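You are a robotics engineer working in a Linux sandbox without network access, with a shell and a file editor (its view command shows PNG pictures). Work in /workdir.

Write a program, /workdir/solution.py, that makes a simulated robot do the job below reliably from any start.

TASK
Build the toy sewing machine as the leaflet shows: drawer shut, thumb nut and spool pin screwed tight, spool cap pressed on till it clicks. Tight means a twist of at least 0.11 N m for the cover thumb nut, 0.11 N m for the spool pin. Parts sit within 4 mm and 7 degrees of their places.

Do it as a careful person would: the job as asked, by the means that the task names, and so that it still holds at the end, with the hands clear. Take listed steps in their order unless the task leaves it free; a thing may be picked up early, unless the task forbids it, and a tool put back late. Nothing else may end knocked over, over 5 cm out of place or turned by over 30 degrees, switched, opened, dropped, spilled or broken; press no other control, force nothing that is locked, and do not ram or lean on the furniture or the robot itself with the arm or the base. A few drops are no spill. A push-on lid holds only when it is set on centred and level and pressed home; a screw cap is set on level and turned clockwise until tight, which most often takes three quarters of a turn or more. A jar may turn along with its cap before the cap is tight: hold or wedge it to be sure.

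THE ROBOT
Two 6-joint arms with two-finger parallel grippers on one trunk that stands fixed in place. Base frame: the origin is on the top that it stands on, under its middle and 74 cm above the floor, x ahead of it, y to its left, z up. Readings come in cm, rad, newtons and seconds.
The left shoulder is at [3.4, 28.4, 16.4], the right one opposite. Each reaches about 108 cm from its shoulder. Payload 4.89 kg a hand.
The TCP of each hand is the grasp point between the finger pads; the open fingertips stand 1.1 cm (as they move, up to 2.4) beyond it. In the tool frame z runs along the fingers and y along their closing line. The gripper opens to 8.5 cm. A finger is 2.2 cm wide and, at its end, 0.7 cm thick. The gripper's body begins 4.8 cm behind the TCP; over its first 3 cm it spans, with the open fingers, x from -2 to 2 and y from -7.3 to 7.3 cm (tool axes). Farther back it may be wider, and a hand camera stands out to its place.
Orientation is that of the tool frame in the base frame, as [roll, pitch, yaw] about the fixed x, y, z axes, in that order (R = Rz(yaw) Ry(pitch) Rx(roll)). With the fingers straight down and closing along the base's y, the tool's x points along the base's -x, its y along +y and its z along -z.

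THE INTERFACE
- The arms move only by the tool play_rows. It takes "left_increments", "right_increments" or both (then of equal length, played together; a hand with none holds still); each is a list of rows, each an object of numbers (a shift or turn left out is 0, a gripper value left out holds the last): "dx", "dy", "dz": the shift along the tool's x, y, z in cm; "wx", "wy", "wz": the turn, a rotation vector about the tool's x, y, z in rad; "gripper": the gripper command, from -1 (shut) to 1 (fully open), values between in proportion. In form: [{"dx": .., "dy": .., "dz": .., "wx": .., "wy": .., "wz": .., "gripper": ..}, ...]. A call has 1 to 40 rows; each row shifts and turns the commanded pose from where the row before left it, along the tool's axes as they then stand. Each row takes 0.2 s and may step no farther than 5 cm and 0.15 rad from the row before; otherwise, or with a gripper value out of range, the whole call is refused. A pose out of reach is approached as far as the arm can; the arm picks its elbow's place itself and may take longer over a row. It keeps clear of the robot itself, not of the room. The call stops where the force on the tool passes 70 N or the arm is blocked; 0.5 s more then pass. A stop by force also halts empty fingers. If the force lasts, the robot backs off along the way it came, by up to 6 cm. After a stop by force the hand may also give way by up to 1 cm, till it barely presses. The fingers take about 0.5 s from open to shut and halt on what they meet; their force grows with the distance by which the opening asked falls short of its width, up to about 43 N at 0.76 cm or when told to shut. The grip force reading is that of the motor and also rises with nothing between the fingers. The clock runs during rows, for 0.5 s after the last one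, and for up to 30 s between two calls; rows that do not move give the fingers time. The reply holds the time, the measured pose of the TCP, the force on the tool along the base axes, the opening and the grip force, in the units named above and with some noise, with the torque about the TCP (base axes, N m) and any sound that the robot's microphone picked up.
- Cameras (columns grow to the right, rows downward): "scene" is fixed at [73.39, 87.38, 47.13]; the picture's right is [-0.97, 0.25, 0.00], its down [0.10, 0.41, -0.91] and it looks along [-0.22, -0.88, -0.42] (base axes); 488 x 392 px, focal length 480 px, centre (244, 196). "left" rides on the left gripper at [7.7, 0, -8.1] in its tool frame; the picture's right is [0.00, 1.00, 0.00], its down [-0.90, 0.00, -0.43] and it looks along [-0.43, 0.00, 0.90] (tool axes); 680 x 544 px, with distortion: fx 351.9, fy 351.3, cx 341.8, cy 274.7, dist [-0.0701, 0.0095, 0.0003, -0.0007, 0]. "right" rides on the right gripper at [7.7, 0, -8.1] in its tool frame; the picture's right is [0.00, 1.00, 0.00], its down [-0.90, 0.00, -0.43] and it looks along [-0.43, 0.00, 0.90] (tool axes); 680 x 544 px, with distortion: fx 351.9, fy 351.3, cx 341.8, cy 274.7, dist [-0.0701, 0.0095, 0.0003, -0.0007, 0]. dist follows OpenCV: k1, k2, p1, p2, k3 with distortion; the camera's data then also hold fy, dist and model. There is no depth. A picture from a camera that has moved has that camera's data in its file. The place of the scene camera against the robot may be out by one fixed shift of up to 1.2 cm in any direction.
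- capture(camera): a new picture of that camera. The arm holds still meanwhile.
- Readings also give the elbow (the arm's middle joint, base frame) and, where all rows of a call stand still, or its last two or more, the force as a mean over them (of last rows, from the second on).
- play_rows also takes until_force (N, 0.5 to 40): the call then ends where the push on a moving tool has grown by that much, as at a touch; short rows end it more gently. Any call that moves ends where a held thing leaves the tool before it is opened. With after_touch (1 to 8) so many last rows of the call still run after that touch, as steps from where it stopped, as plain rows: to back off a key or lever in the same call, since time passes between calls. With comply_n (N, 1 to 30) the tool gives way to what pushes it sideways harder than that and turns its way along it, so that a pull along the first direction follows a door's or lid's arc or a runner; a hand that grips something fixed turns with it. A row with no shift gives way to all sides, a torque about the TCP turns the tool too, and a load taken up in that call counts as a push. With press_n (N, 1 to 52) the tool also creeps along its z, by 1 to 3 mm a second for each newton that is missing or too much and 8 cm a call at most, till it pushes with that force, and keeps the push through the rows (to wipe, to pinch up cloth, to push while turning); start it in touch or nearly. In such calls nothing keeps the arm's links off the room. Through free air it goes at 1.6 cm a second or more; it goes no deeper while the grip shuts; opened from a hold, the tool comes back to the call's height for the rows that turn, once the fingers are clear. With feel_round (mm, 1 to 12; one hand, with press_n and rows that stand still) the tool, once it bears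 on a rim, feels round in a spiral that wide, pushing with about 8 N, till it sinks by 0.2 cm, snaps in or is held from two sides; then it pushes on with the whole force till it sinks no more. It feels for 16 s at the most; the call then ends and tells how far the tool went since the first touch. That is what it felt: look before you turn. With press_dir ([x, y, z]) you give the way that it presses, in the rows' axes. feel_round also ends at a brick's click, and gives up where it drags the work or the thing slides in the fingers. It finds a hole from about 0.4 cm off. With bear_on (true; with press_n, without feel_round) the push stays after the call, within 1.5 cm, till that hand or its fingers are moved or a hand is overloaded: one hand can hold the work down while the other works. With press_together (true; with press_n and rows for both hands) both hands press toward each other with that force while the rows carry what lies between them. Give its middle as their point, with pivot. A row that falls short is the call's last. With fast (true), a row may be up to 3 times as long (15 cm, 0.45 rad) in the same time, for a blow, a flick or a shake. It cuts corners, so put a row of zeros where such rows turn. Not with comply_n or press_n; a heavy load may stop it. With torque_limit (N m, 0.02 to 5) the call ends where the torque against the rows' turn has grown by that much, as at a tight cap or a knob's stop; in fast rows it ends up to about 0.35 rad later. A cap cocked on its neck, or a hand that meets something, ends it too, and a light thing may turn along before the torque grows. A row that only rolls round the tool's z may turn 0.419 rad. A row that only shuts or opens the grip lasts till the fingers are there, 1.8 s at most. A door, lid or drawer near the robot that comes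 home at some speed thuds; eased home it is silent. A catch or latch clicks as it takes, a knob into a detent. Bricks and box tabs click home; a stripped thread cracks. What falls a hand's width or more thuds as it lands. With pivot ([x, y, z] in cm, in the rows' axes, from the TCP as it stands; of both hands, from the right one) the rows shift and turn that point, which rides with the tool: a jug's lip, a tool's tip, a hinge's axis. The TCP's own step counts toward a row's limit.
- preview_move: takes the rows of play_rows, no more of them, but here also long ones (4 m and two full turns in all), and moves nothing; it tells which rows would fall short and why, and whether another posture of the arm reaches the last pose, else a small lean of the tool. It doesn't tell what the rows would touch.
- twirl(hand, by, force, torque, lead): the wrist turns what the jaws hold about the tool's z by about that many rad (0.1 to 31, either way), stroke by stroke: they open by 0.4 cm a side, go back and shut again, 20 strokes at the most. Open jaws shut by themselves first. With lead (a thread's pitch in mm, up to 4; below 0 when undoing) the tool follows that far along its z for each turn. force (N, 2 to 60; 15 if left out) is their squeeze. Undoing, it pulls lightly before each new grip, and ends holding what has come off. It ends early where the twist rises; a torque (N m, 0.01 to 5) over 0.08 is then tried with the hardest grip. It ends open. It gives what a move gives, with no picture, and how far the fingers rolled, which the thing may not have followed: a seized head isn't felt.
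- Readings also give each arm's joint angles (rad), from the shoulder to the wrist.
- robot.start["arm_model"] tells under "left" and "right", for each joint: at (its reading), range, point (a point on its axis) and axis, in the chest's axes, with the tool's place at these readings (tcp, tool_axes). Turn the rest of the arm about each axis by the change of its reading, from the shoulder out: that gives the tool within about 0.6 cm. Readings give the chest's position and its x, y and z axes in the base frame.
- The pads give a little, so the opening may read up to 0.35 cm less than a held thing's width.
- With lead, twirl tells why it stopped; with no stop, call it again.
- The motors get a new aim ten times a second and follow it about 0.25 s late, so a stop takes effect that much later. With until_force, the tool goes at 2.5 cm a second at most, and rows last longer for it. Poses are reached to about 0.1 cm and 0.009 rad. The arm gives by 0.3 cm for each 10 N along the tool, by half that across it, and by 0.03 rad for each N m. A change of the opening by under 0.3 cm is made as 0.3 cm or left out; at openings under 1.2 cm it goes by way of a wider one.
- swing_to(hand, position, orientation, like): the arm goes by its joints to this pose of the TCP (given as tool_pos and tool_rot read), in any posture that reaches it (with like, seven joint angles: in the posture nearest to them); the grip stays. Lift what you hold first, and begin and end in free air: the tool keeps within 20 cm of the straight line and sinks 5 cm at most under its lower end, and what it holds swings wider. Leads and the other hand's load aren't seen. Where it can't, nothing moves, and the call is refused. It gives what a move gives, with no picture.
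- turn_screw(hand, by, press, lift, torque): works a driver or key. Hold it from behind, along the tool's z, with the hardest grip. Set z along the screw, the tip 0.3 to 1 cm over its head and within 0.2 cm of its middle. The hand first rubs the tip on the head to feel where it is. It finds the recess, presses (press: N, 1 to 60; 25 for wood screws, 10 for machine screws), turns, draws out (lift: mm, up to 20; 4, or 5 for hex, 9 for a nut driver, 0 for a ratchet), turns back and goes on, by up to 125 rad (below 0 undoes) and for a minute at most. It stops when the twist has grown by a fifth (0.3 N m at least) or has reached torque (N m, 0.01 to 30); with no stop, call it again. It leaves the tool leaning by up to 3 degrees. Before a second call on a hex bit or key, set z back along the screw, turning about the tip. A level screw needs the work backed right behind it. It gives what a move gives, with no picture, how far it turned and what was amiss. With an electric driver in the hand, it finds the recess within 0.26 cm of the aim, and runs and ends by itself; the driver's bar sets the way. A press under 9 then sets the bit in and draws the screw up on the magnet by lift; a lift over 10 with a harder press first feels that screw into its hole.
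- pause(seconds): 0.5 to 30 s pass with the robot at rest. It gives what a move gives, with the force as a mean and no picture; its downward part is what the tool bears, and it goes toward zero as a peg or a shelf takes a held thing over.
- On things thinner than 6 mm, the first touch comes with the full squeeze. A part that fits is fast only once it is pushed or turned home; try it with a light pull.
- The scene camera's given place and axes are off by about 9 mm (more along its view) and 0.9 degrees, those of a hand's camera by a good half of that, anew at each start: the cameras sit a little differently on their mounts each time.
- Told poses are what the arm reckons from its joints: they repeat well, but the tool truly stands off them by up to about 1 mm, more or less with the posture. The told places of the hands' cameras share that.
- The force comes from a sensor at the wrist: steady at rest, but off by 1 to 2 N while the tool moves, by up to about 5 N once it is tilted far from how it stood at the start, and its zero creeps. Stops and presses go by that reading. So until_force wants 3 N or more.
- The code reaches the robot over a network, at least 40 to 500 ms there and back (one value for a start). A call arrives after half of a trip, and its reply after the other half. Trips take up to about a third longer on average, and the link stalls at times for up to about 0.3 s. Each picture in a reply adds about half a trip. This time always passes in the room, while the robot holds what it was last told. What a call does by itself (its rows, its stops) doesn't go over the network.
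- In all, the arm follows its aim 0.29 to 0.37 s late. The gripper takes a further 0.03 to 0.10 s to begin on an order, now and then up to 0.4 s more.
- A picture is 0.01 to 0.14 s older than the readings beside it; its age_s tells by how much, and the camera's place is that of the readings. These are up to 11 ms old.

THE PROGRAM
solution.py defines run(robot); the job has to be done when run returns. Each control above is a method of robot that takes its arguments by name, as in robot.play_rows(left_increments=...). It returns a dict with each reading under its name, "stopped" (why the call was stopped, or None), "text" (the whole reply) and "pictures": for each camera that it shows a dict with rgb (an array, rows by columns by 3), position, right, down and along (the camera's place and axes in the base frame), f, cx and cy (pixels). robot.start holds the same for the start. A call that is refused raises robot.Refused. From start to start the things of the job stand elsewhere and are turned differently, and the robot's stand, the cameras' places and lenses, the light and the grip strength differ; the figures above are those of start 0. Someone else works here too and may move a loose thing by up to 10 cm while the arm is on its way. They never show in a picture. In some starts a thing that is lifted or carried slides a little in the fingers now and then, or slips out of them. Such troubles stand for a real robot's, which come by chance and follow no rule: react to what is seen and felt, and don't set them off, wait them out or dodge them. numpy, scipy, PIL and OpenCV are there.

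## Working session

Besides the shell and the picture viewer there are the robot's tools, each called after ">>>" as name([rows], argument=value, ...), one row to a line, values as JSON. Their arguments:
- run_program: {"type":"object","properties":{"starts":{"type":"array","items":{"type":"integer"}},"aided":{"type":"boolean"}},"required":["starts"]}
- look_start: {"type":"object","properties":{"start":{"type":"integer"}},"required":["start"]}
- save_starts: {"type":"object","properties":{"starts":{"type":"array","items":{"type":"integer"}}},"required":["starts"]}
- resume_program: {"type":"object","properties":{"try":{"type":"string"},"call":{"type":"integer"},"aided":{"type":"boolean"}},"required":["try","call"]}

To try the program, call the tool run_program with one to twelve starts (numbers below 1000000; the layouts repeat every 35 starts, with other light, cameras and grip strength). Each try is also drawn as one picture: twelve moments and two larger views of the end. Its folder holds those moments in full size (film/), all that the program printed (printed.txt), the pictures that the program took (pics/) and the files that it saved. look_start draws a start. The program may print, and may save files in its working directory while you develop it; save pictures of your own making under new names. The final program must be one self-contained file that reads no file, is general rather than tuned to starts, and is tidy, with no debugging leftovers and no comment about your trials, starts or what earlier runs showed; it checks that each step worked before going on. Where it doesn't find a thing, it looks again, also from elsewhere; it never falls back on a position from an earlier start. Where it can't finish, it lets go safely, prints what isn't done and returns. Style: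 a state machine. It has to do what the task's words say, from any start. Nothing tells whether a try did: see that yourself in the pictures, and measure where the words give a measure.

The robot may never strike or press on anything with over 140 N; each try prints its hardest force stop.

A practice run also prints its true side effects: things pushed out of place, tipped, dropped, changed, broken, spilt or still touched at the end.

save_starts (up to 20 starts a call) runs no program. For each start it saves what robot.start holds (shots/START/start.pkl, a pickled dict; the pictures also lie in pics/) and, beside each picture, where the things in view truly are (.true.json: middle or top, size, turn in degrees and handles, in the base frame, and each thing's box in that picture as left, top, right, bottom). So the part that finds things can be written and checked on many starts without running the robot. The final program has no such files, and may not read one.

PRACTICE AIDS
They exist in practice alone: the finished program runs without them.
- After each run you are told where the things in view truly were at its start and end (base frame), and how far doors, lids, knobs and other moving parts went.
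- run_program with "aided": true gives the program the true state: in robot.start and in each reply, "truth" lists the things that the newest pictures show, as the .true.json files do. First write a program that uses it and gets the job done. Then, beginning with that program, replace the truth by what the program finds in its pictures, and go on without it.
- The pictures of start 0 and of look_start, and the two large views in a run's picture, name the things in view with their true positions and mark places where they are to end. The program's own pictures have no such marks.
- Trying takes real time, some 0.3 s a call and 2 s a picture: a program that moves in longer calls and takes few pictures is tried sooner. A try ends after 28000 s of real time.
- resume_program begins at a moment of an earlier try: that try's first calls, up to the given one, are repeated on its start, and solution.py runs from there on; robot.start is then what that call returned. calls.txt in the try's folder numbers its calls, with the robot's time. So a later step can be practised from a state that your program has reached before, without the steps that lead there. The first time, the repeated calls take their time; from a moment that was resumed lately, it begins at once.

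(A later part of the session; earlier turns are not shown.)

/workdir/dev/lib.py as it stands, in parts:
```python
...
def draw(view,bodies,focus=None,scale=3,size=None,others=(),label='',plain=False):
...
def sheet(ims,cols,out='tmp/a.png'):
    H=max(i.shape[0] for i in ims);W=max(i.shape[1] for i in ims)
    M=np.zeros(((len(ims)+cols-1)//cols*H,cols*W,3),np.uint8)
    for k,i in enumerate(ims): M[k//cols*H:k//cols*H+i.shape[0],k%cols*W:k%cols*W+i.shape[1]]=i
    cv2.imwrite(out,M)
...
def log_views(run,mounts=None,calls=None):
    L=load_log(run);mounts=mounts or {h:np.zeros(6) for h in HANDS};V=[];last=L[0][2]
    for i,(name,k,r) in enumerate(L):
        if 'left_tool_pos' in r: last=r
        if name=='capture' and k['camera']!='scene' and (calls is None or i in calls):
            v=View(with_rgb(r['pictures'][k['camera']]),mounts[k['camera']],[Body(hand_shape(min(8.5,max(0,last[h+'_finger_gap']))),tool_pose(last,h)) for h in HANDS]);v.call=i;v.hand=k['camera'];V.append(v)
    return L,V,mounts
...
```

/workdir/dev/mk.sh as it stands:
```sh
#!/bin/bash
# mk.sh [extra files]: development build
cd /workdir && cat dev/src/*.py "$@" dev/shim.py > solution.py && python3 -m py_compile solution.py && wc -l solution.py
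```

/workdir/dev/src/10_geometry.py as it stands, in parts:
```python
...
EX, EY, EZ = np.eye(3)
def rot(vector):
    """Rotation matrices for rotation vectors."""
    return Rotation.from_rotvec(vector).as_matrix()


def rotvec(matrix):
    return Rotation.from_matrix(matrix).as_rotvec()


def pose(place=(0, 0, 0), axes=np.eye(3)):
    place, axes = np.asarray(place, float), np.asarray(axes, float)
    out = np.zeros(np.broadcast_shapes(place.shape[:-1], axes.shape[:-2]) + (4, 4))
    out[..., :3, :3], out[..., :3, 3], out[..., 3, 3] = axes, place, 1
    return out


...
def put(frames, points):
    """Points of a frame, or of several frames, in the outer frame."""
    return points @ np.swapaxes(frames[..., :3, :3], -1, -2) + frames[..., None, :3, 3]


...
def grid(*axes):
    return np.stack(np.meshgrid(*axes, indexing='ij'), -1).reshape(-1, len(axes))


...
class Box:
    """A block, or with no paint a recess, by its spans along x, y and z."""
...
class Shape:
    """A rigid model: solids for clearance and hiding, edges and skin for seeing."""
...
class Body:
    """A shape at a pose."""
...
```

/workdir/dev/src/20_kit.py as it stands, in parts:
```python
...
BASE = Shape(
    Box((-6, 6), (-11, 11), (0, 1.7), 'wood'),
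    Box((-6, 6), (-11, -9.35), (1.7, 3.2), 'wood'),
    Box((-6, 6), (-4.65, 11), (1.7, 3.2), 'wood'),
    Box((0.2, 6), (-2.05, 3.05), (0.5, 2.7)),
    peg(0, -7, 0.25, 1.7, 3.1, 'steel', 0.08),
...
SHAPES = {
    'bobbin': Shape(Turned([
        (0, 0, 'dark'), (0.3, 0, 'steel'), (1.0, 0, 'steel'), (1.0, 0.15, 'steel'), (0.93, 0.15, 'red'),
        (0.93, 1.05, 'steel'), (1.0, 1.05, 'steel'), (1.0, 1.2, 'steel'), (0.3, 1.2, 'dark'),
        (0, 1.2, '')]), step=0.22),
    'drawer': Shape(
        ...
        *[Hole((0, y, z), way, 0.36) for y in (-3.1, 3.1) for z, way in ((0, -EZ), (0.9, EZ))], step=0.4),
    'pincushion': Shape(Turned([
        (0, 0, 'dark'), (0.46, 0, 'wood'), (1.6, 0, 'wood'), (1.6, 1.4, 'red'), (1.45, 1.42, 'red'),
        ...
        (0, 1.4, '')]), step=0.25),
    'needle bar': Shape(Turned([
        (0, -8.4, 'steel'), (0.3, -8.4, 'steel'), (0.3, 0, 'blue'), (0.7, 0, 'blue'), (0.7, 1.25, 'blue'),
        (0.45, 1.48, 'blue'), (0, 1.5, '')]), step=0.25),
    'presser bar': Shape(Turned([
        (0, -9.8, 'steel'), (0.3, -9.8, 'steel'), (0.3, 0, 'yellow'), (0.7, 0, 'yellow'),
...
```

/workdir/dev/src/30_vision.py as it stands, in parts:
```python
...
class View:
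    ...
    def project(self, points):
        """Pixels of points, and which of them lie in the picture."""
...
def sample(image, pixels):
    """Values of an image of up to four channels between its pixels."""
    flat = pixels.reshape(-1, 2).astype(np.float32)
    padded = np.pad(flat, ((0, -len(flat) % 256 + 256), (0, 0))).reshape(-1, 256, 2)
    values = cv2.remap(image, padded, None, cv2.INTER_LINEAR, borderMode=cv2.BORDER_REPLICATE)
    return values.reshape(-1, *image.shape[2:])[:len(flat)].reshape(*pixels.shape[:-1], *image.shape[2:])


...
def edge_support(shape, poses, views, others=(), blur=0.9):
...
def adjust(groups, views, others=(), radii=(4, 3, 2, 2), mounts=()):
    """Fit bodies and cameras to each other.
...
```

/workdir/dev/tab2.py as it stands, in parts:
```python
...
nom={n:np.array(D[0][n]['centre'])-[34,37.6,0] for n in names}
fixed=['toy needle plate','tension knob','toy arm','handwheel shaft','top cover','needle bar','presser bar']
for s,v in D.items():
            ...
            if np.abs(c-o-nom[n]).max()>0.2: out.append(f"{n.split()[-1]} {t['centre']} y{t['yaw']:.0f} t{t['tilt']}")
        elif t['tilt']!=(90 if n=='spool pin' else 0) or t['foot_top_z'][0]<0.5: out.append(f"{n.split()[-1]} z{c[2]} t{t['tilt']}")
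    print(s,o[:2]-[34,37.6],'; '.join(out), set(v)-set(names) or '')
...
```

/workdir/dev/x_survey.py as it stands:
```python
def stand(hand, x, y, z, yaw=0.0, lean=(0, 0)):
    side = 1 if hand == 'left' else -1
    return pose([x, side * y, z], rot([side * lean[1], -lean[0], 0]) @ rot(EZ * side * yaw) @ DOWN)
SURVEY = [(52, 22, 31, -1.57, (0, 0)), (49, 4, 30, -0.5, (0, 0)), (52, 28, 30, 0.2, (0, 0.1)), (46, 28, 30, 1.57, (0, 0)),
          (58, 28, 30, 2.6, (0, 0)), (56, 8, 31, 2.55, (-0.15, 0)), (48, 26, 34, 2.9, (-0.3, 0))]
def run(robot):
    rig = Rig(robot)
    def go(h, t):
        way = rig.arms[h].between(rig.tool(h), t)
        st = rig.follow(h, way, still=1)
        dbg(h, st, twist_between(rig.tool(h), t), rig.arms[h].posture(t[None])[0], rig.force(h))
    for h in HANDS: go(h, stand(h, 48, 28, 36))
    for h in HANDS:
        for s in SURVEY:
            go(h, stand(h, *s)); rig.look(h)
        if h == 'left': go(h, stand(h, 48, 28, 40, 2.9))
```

View /workdir/tmp/a.png

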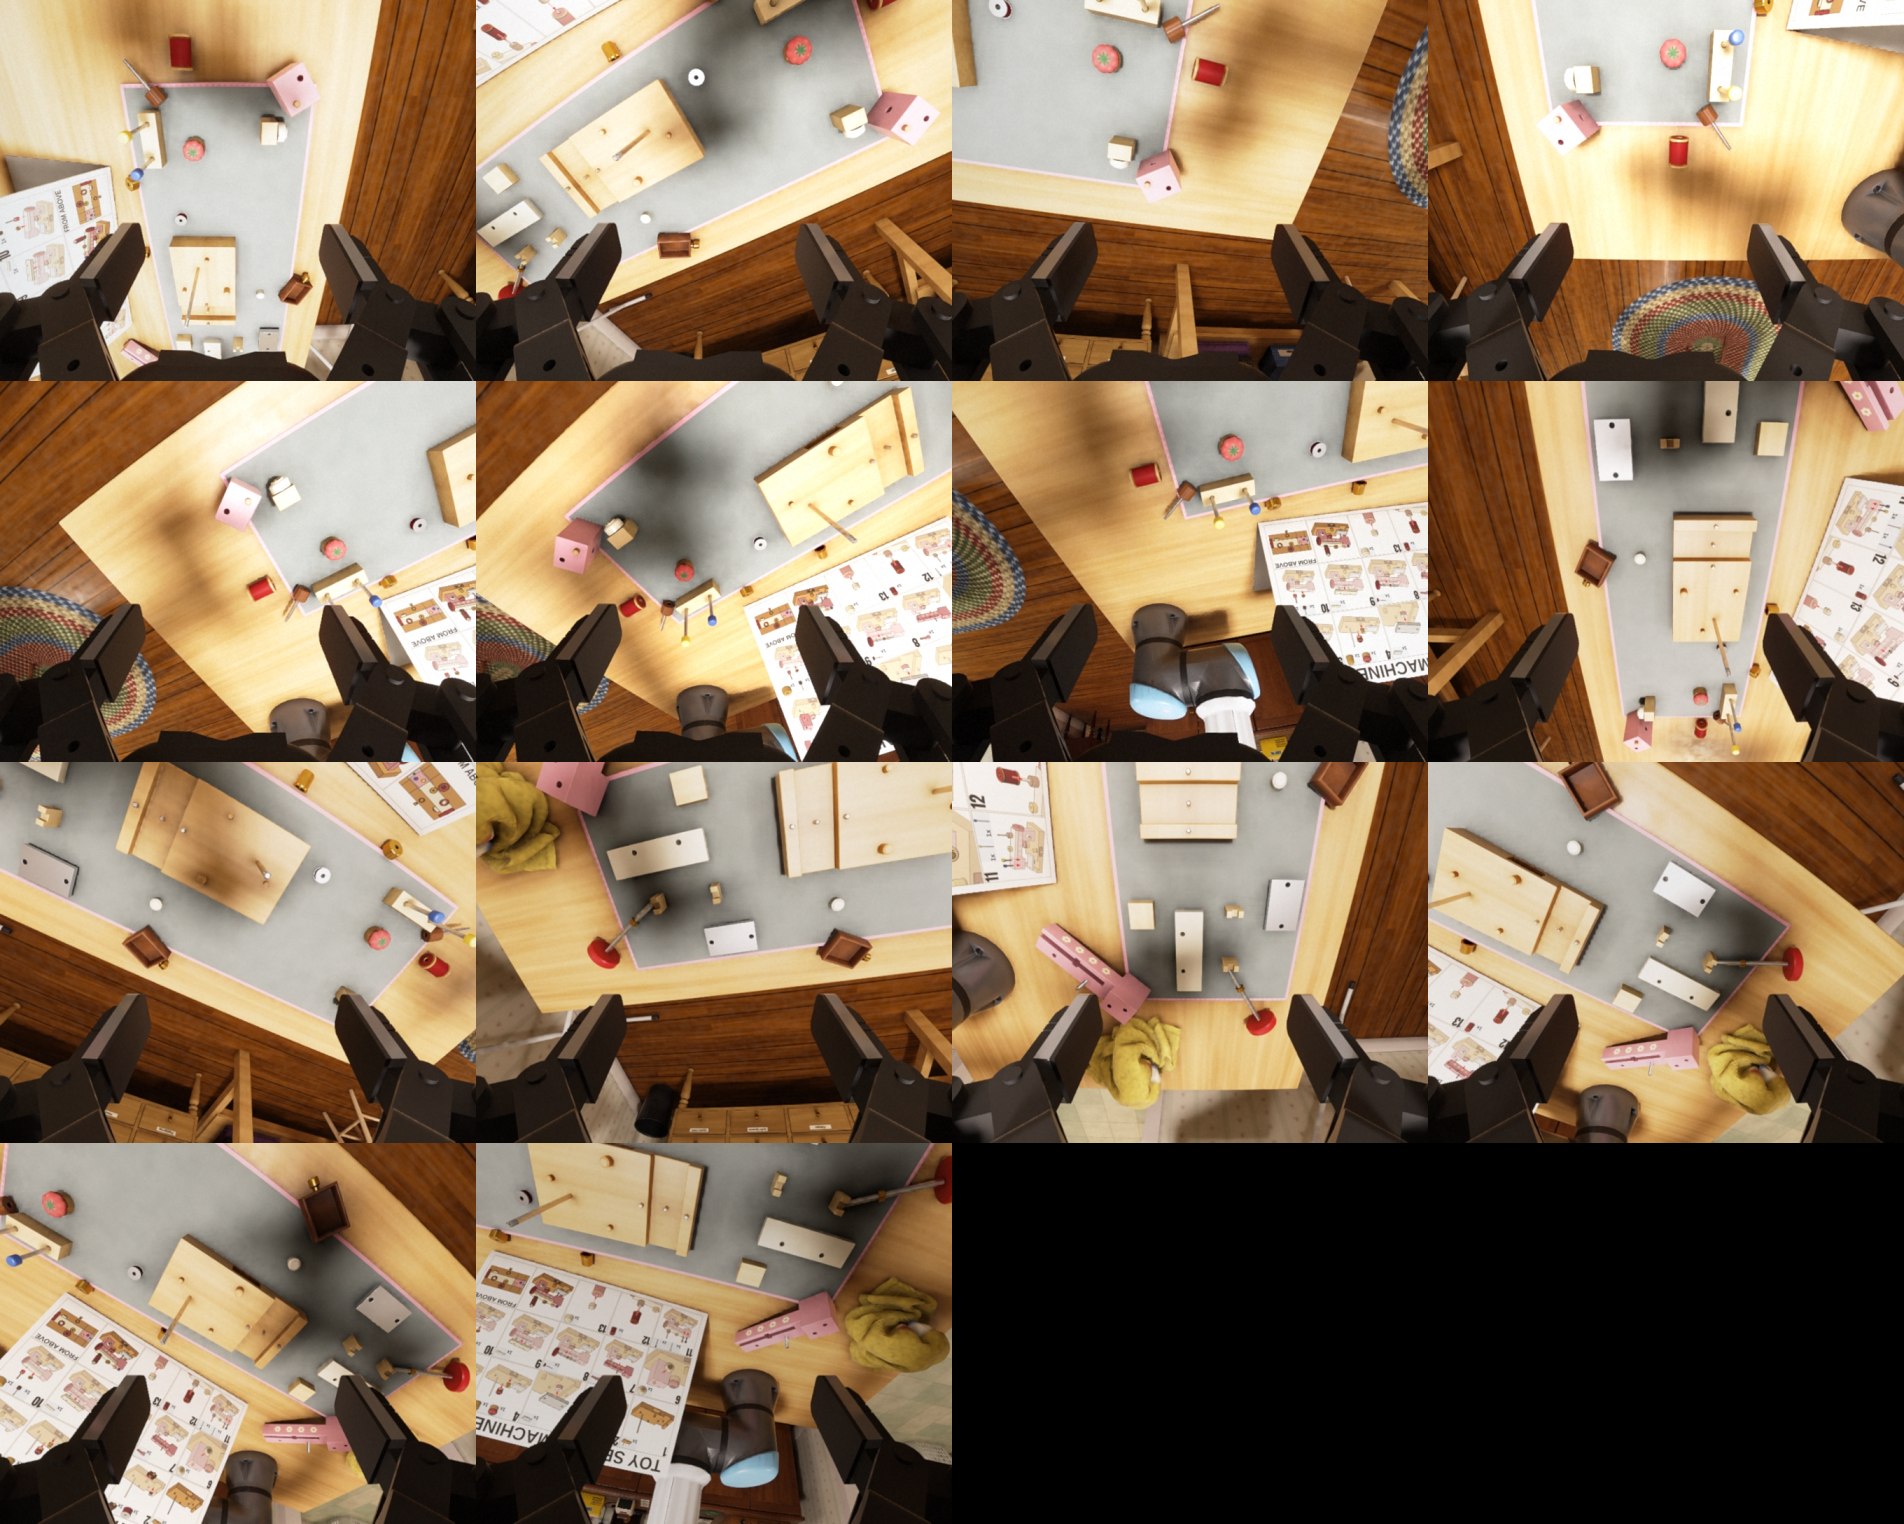

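```bash
cd /workdir && cat >> dev/lib.py <<'EOF'
def ortho(view,frame,xr,yr,res):
    xs=np.arange(xr[0],xr[1],res);ys=np.arange(yr[0],yr[1],res)
    P=put(frame,grid(xs,ys,[0.]))
    px,ok=view.project(P);im=sample(view.rgb,px);im[~ok]=0
    return np.ascontiguousarray(im.reshape(len(xs),len(ys),3)[:,:,::-1])
def gridded(im,xr,yr,res,step=1,lab=1):
    im=im.copy()
    for x in np.arange(np.ceil(xr[0]/step)*step,xr[1],step):
        for y in np.arange(np.ceil(yr[0]/step)*step,yr[1],step):
            cv2.circle(im,(int(round((y-yr[0])/res)),int(round((x-xr[0])/res))),1,(255,120,0),-1)
            if x<xr[0]+step and abs(y/lab-round(y/lab))<1e-6: cv2.putText(im,f'{y:g}',(int((y-yr[0])/res)-6,im.shape[0]-3),0,0.35,(255,0,0),1)
        if abs(x/lab-round(x/lab))<1e-6: cv2.putText(im,f'{x:g}',(0,int((x-xr[0])/res)+4),0,0.35,(255,0,0),1)
    return im
TRUE={'toy drawer':'drawer','toy bobbin':'bobbin','toy needle plate':'plate','toy thimble':'thimble','toy pincushion':'pincushion','toy pillar':'pillar','tension knob':'knob','toy arm':'arm','handwheel shaft':'shaft','top cover':'cover','needle bar':'needle bar','presser bar':'presser bar','toy spool':'spool','cover thumb nut':'nut','spool pin':'pin','spool cap':'cap','toy machine bed':'base'}
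def truths(L,lo=0,hi=10**9):
    T={}
    for n,k,r in L[lo:hi]:
        for t in r.get('truth') or []: T[TRUE.get(t['name'],t['name'])]=t
    return T
EOF
cat > tmp/t1.py <<'EOF'
import sys;sys.path.insert(0,'dev')
from lib import *
MAT=Shape(Box((-14.5,14.5),(-37.8,37.8),(0,1),'mat'),step=1.5)
ims=[]
for s in (0,3,5,16):
    L,V,m=log_views(f'runs/008_start{s}');T=truths(L)
    off=np.array(T['plate']['centre'])-[59.5,-15,0];off[2]=0
    base=Body(BASE,pose(off+[45.5,5,1]));mat=Body(MAT,pose(off+[49,4.8,0]));plate=Body(SHAPES['plate'],pose(off+[59.5,-15,1.7]))
    g=[1,1,.02,.001,.001,.1]
    adjust([([base],g),([mat],g),([plate],g)],V,radii=(14,10,8,6,4,3,2,2),mounts=list(m.values()))
    print(s,off,m,[ (b.pose[:3,3]-off,rotvec(b.pose[:3,:3])[2].round(3),edge_support(b.shape,b.pose[None],V)[0]) for b in(base,mat,plate)])
    pickle.dump(m,open(f'runs/008_start{s}/m.pkl','wb'))
    xr,yr=(-35,25),(-65,55)
    O=np.array([ortho(v,base.pose@pose([0,0,-1]),xr,yr,0.125) for v in V]).astype(float);O[O.max(-1)<60]=np.nan
    ims.append(gridded(np.nan_to_num(np.nanmedian(O,0)).astype(np.uint8),xr,yr,0.125,5,5))
sheet(ims,2)
EOF
python3 tmp/t1.py 2>&1 | grep -v Warn
```

```text
0 [-5.  0.  0.] {'left': array([-0.314, -0.4  ,  1.18 ,  0.002, -0.007,  0.002]), 'right': array([-0.967,  0.528, -0.46 , -0.002,  0.007,  0.001])} [(array([45.434,  4.984,  1.056]), np.float64(-0.002), array([0.659])), (array([48.939,  4.766, -0.024]), np.float64(-0.003), array([0.608])), (array([ 59.46 , -15.059,   1.67 ]), np.float64(-0.0), array([0.65]))]
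3 [  0. -10.   0.] {'left': array([ 0.078, -0.506, -0.3  ,  0.003,  0.008,  0.004]), 'right': array([ 0.169, -0.25 ,  0.294,  0.004,  0.003, -0.007])} [(array([45.511,  5.017,  1.046]), np.float64(-0.001), array([0.702])), (array([49.029,  5.202, -0.021]), np.float64(-0.001), array([0.746])), (array([ 59.52 , -15.006,   1.677]), np.float64(-0.001), array([0.679]))]
5 [  0. -15.   0.] {'left': array([ 0.415,  0.806,  0.015, -0.011, -0.006, -0.006]), 'right': array([-0.066,  0.398,  0.535, -0.003,  0.   ,  0.001])} [(array([45.489,  5.028,  1.044]), np.float64(-0.001), array([0.693])), (array([49.021,  5.276, -0.03 ]), np.float64(-0.0), array([0.716])), (array([ 59.527, -14.99 ,   1.683]), np.float64(-0.001), array([0.675]))]
16 [0. 5. 0.] {'left': array([ 0.44 , -0.468, -0.521, -0.002, -0.007,  0.011]), 'right': array([ 0.192,  0.362,  0.954,  0.   , -0.004, -0.008])} [(array([45.442,  4.978,  1.037]), np.float64(-0.0), array([0.635])), (array([48.927,  4.886, -0.018]), np.float64(-0.003), array([0.555])), (array([ 59.671, -15.118,   1.678]), np.float64(0.003), array([0.485]))]
```

View /workdir/tmp/a.png

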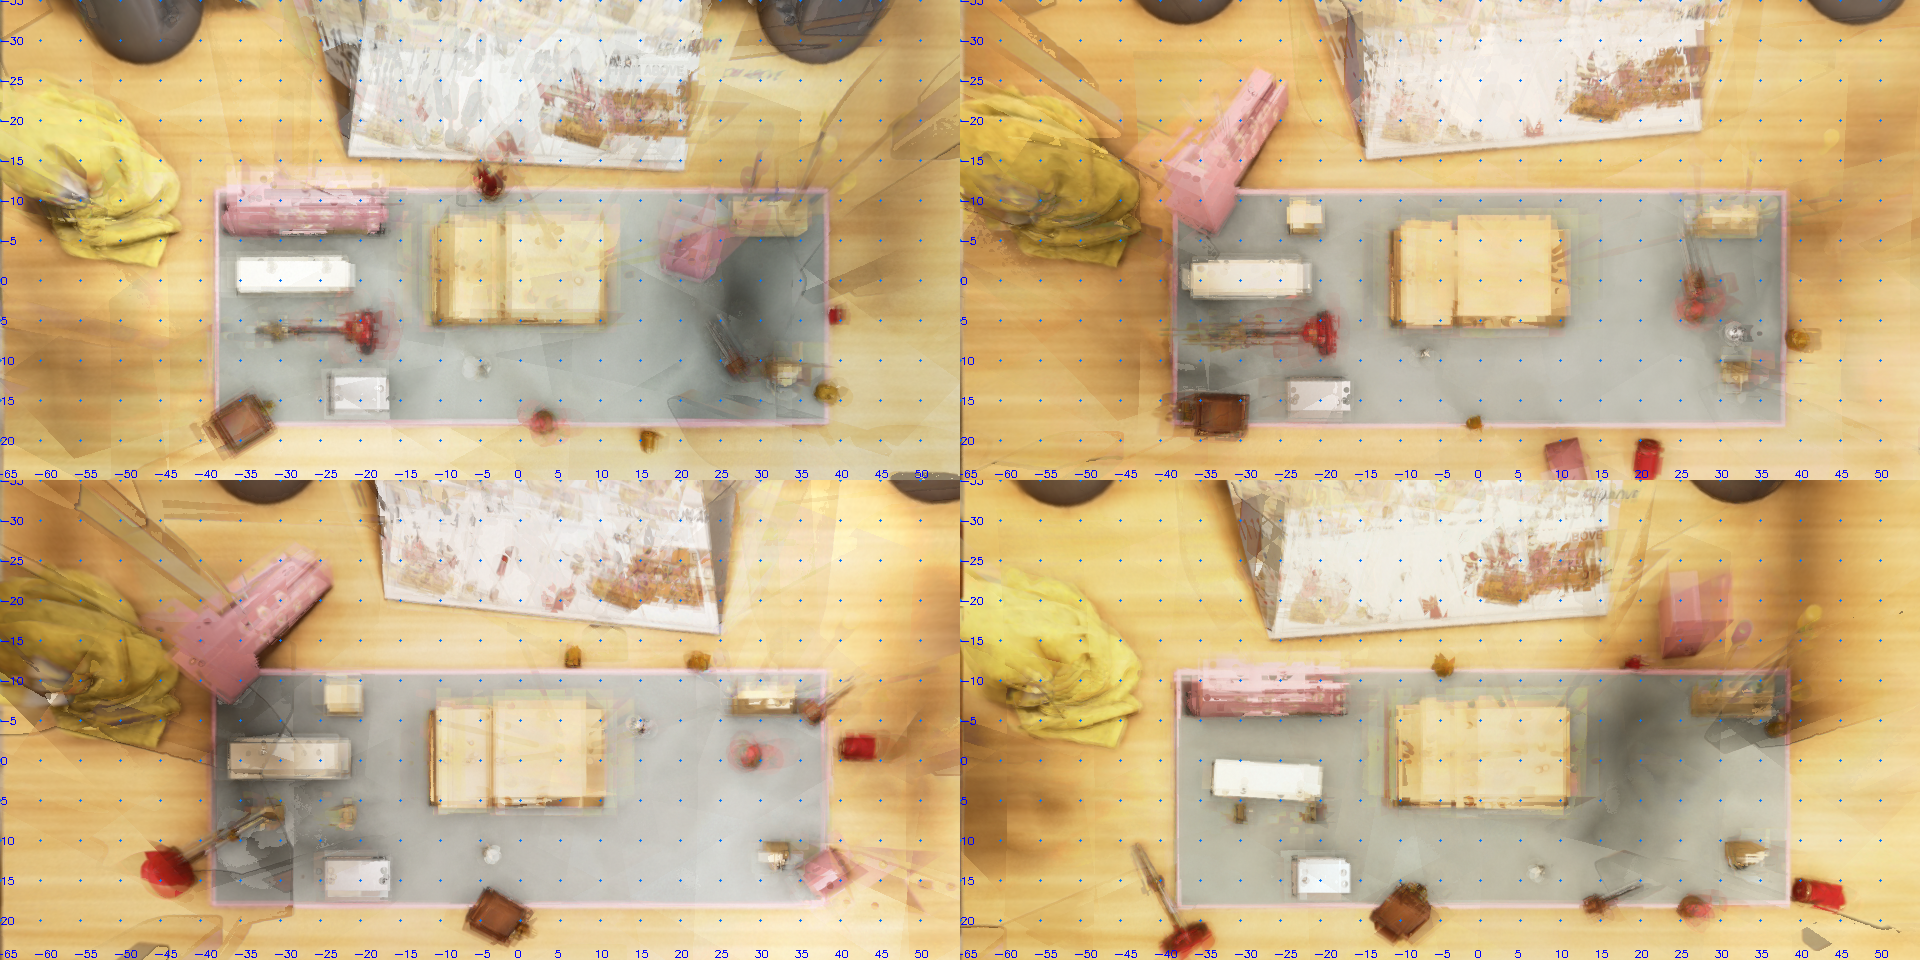

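```bash
cd /workdir && cat > tmp/t2.py <<'EOF'
import sys;sys.path.insert(0,'dev')
from lib import *
MAT=Shape(Box((-14.5,14.5),(-38,38),(0,1),'mat'),step=1.5)
LEAFLET = Shape(Box((-0.3, 0), (-21, 21), (0, 29.7), 'cream'), step=1.)
ims=[]
for s,a,b in ((0,(-15.7,-21.6),(-13.9,20.4)),(3,(-15.3,-14.3),(-18.8,27.6)),(5,(-20.3,-17),(-16,25)),(16,(-15.5,-26.4),(-18.3,15.6))):
    L,V,m=log_views(f'runs/008_start{s}',pickle.load(open(f'runs/008_start{s}/m.pkl','rb')));T=truths(L)
    off=np.array(T['plate']['centre'])-[59.5,-15,0];off[2]=0
    base=Body(BASE,pose(off+[45.5,5,1]));mat=Body(MAT,pose(off+[49,5,0]))
    g=[1,1,.02,.001,.001,.1]
    adjust([([base],g),([mat],g)],V,radii=(4,3,2,2),mounts=list(m.values()))
    pickle.dump(m,open(f'runs/008_start{s}/m.pkl','wb'))
    print(s,m,[ (b.pose[:3,3]-off,rotvec(b.pose[:3,:3])[2].round(3),edge_support(b.shape,b.pose[None],V)[0]) for b in(base,mat)])
    a,b=np.array(a),np.array(b);c=(a+b)/2;yaw=np.arctan2(a[0]-b[0],b[1]-a[1])
    lf=Body(LEAFLET,pose(base.pose[:3,3]+[*c,-0.7],rot(EZ*yaw)@rot(-EY*np.radians(30))))
    adjust([([lf],[1,1,1,.1,.1,.1])],V,radii=(10,8,6,4,3,2,2))
    print(lf.pose[:3,3],Rotation.from_matrix(lf.pose[:3,:3]).as_euler('xyz',degrees=True),edge_support(LEAFLET,lf.pose[None],V))
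    if s==5:
        xr,yr=(-32,2),(-23,23);F=lf.pose@pose(axes=rot(EY*np.pi/2))
        O=np.array([ortho(v,F,xr,yr,0.06) for v in V]).astype(float);O[O.max(-1)<60]=np.nan
        ims.append(gridded(np.nan_to_num(np.nanmedian(O,0)).astype(np.uint8),xr,yr,0.06,2,2))
        ims+=[draw(V[0],[lf],scale=1),draw(V[13],[lf],scale=1)]
    if s==16: ims+=[draw(V[7],[lf],scale=1),draw(V[13],[lf],scale=1),draw(V[6],[lf],scale=1)]
sheet(ims,3)
EOF
python3 tmp/t2.py 2>&1 | grep -v Warn
```

```text
  ims.append(gridded(np.nan_to_num(np.nanmedian(O,0)).astype(np.uint8),xr,yr,0.06,2,2))
0 {'left': array([-0.306, -0.413,  1.214,  0.002, -0.007,  0.   ]), 'right': array([-0.942,  0.494, -0.408, -0.003,  0.006,  0.001])} [(array([45.453,  4.979,  1.038]), np.float64(-0.002), array([0.662])), (array([48.98 ,  4.997, -0.035]), np.float64(-0.002), array([0.643]))]
[26.153  4.405  0.502] [  0.065 -28.691  -2.698] (array([0.757]), array([583.]))
3 {'left': array([ 0.113, -0.511, -0.324,  0.003,  0.007,  0.003]), 'right': array([ 0.162, -0.275,  0.307,  0.004,  0.003, -0.007])} [(array([45.515,  5.007,  1.04 ]), np.float64(-0.001), array([0.702])), (array([49.028,  5.027, -0.039]), np.float64(-0.001), array([0.795]))]
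[28.873  1.671  0.486] [  0.003 -29.713   4.758] (array([0.889]), array([622.]))
5 {'left': array([ 0.412,  0.785,  0.037, -0.011, -0.006, -0.006]), 'right': array([-0.018,  0.37 ,  0.579, -0.004, -0.001,  0.001])} [(array([45.493,  5.035,  1.032]), np.float64(-0.001), array([0.693])), (array([49.02 ,  5.056, -0.035]), np.float64(-0.0), array([0.719]))]
[27.801 -5.874  0.478] [  0.001 -28.527  -6.179] (array([0.712]), array([559.]))
16 {'left': array([ 0.411, -0.449, -0.492, -0.001, -0.005,  0.009]), 'right': array([ 0.224,  0.287,  1.255, -0.002, -0.006, -0.006])} [(array([45.482,  4.948,  1.024]), np.float64(0.001), array([0.646])), (array([49.004,  5.045, -0.021]), np.float64(0.002), array([0.649]))]
[29.161  4.777  0.617] [  0.174 -29.839   4.087] (array([0.859]), array([625.]))
```

View /workdir/tmp/a.png

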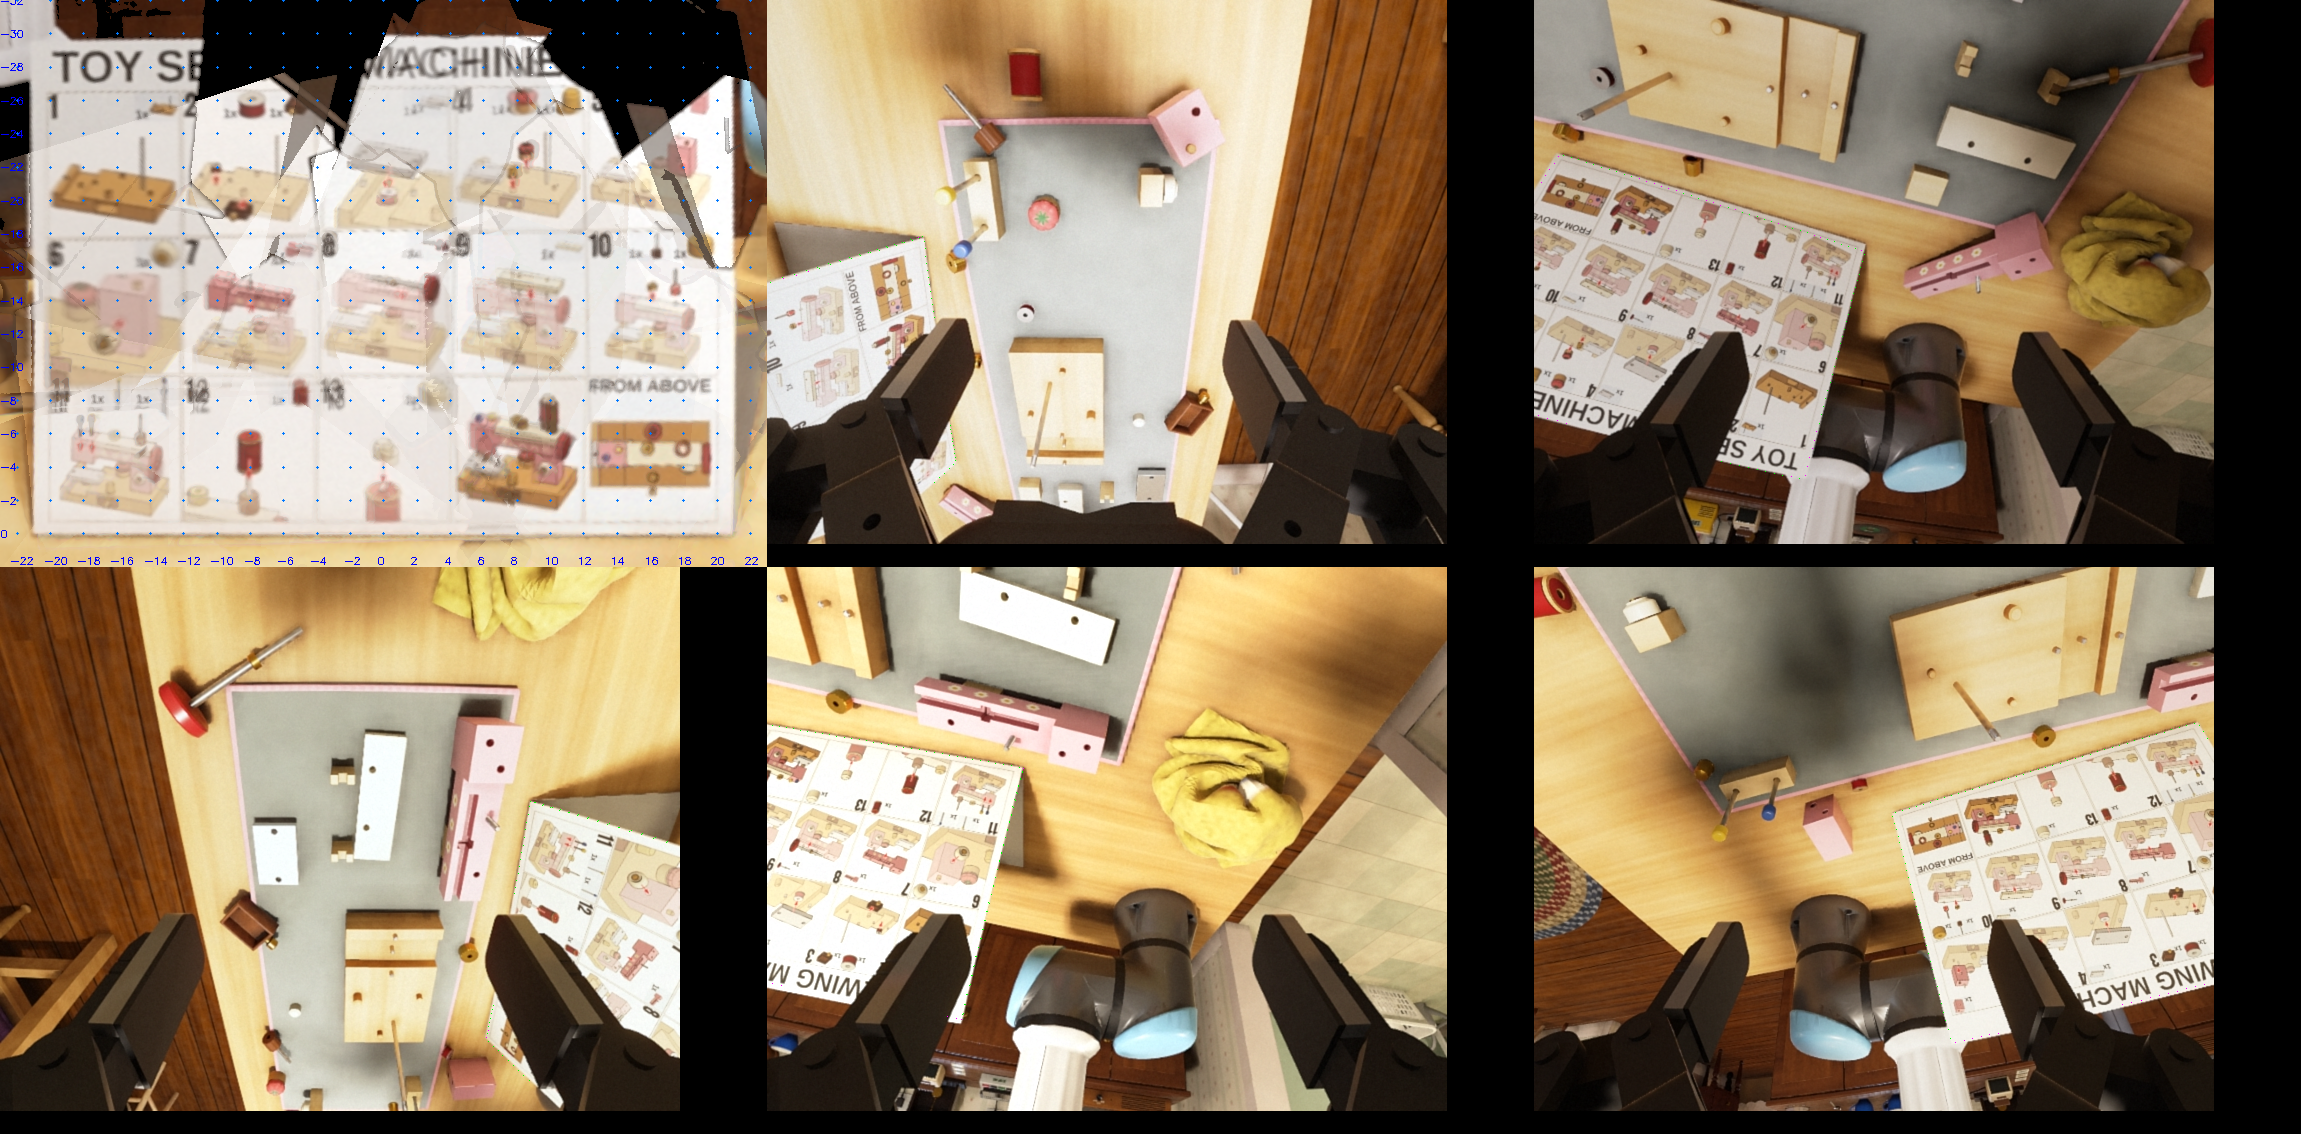

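```bash
cd /workdir && python3 - <<'EOF'
p='dev/x_survey.py'
s=open(p).read()
a=s.index('SURVEY');b=s.index('def run')
s=s[:a]+'''SURVEY = [(52, 31, 30, -1.57, (0, 0)), (46, 6, 30, -0.5, (0, 0)), (42, 31, 30, 0.3, (0, 0)), (50, 31, 30, 1.57, (0, 0)),
          (62, 29, 30, 2.6, (0, 0)), (60, 7, 30, 2.55, (0, 0)), (47, 26, 33, 2.9, (-0.3, 0))]
'''+s[b:]
open(p,'w').write(s)
EOF
dev/mk.sh dev/x_survey.py
```

```text
762 solution.py
```

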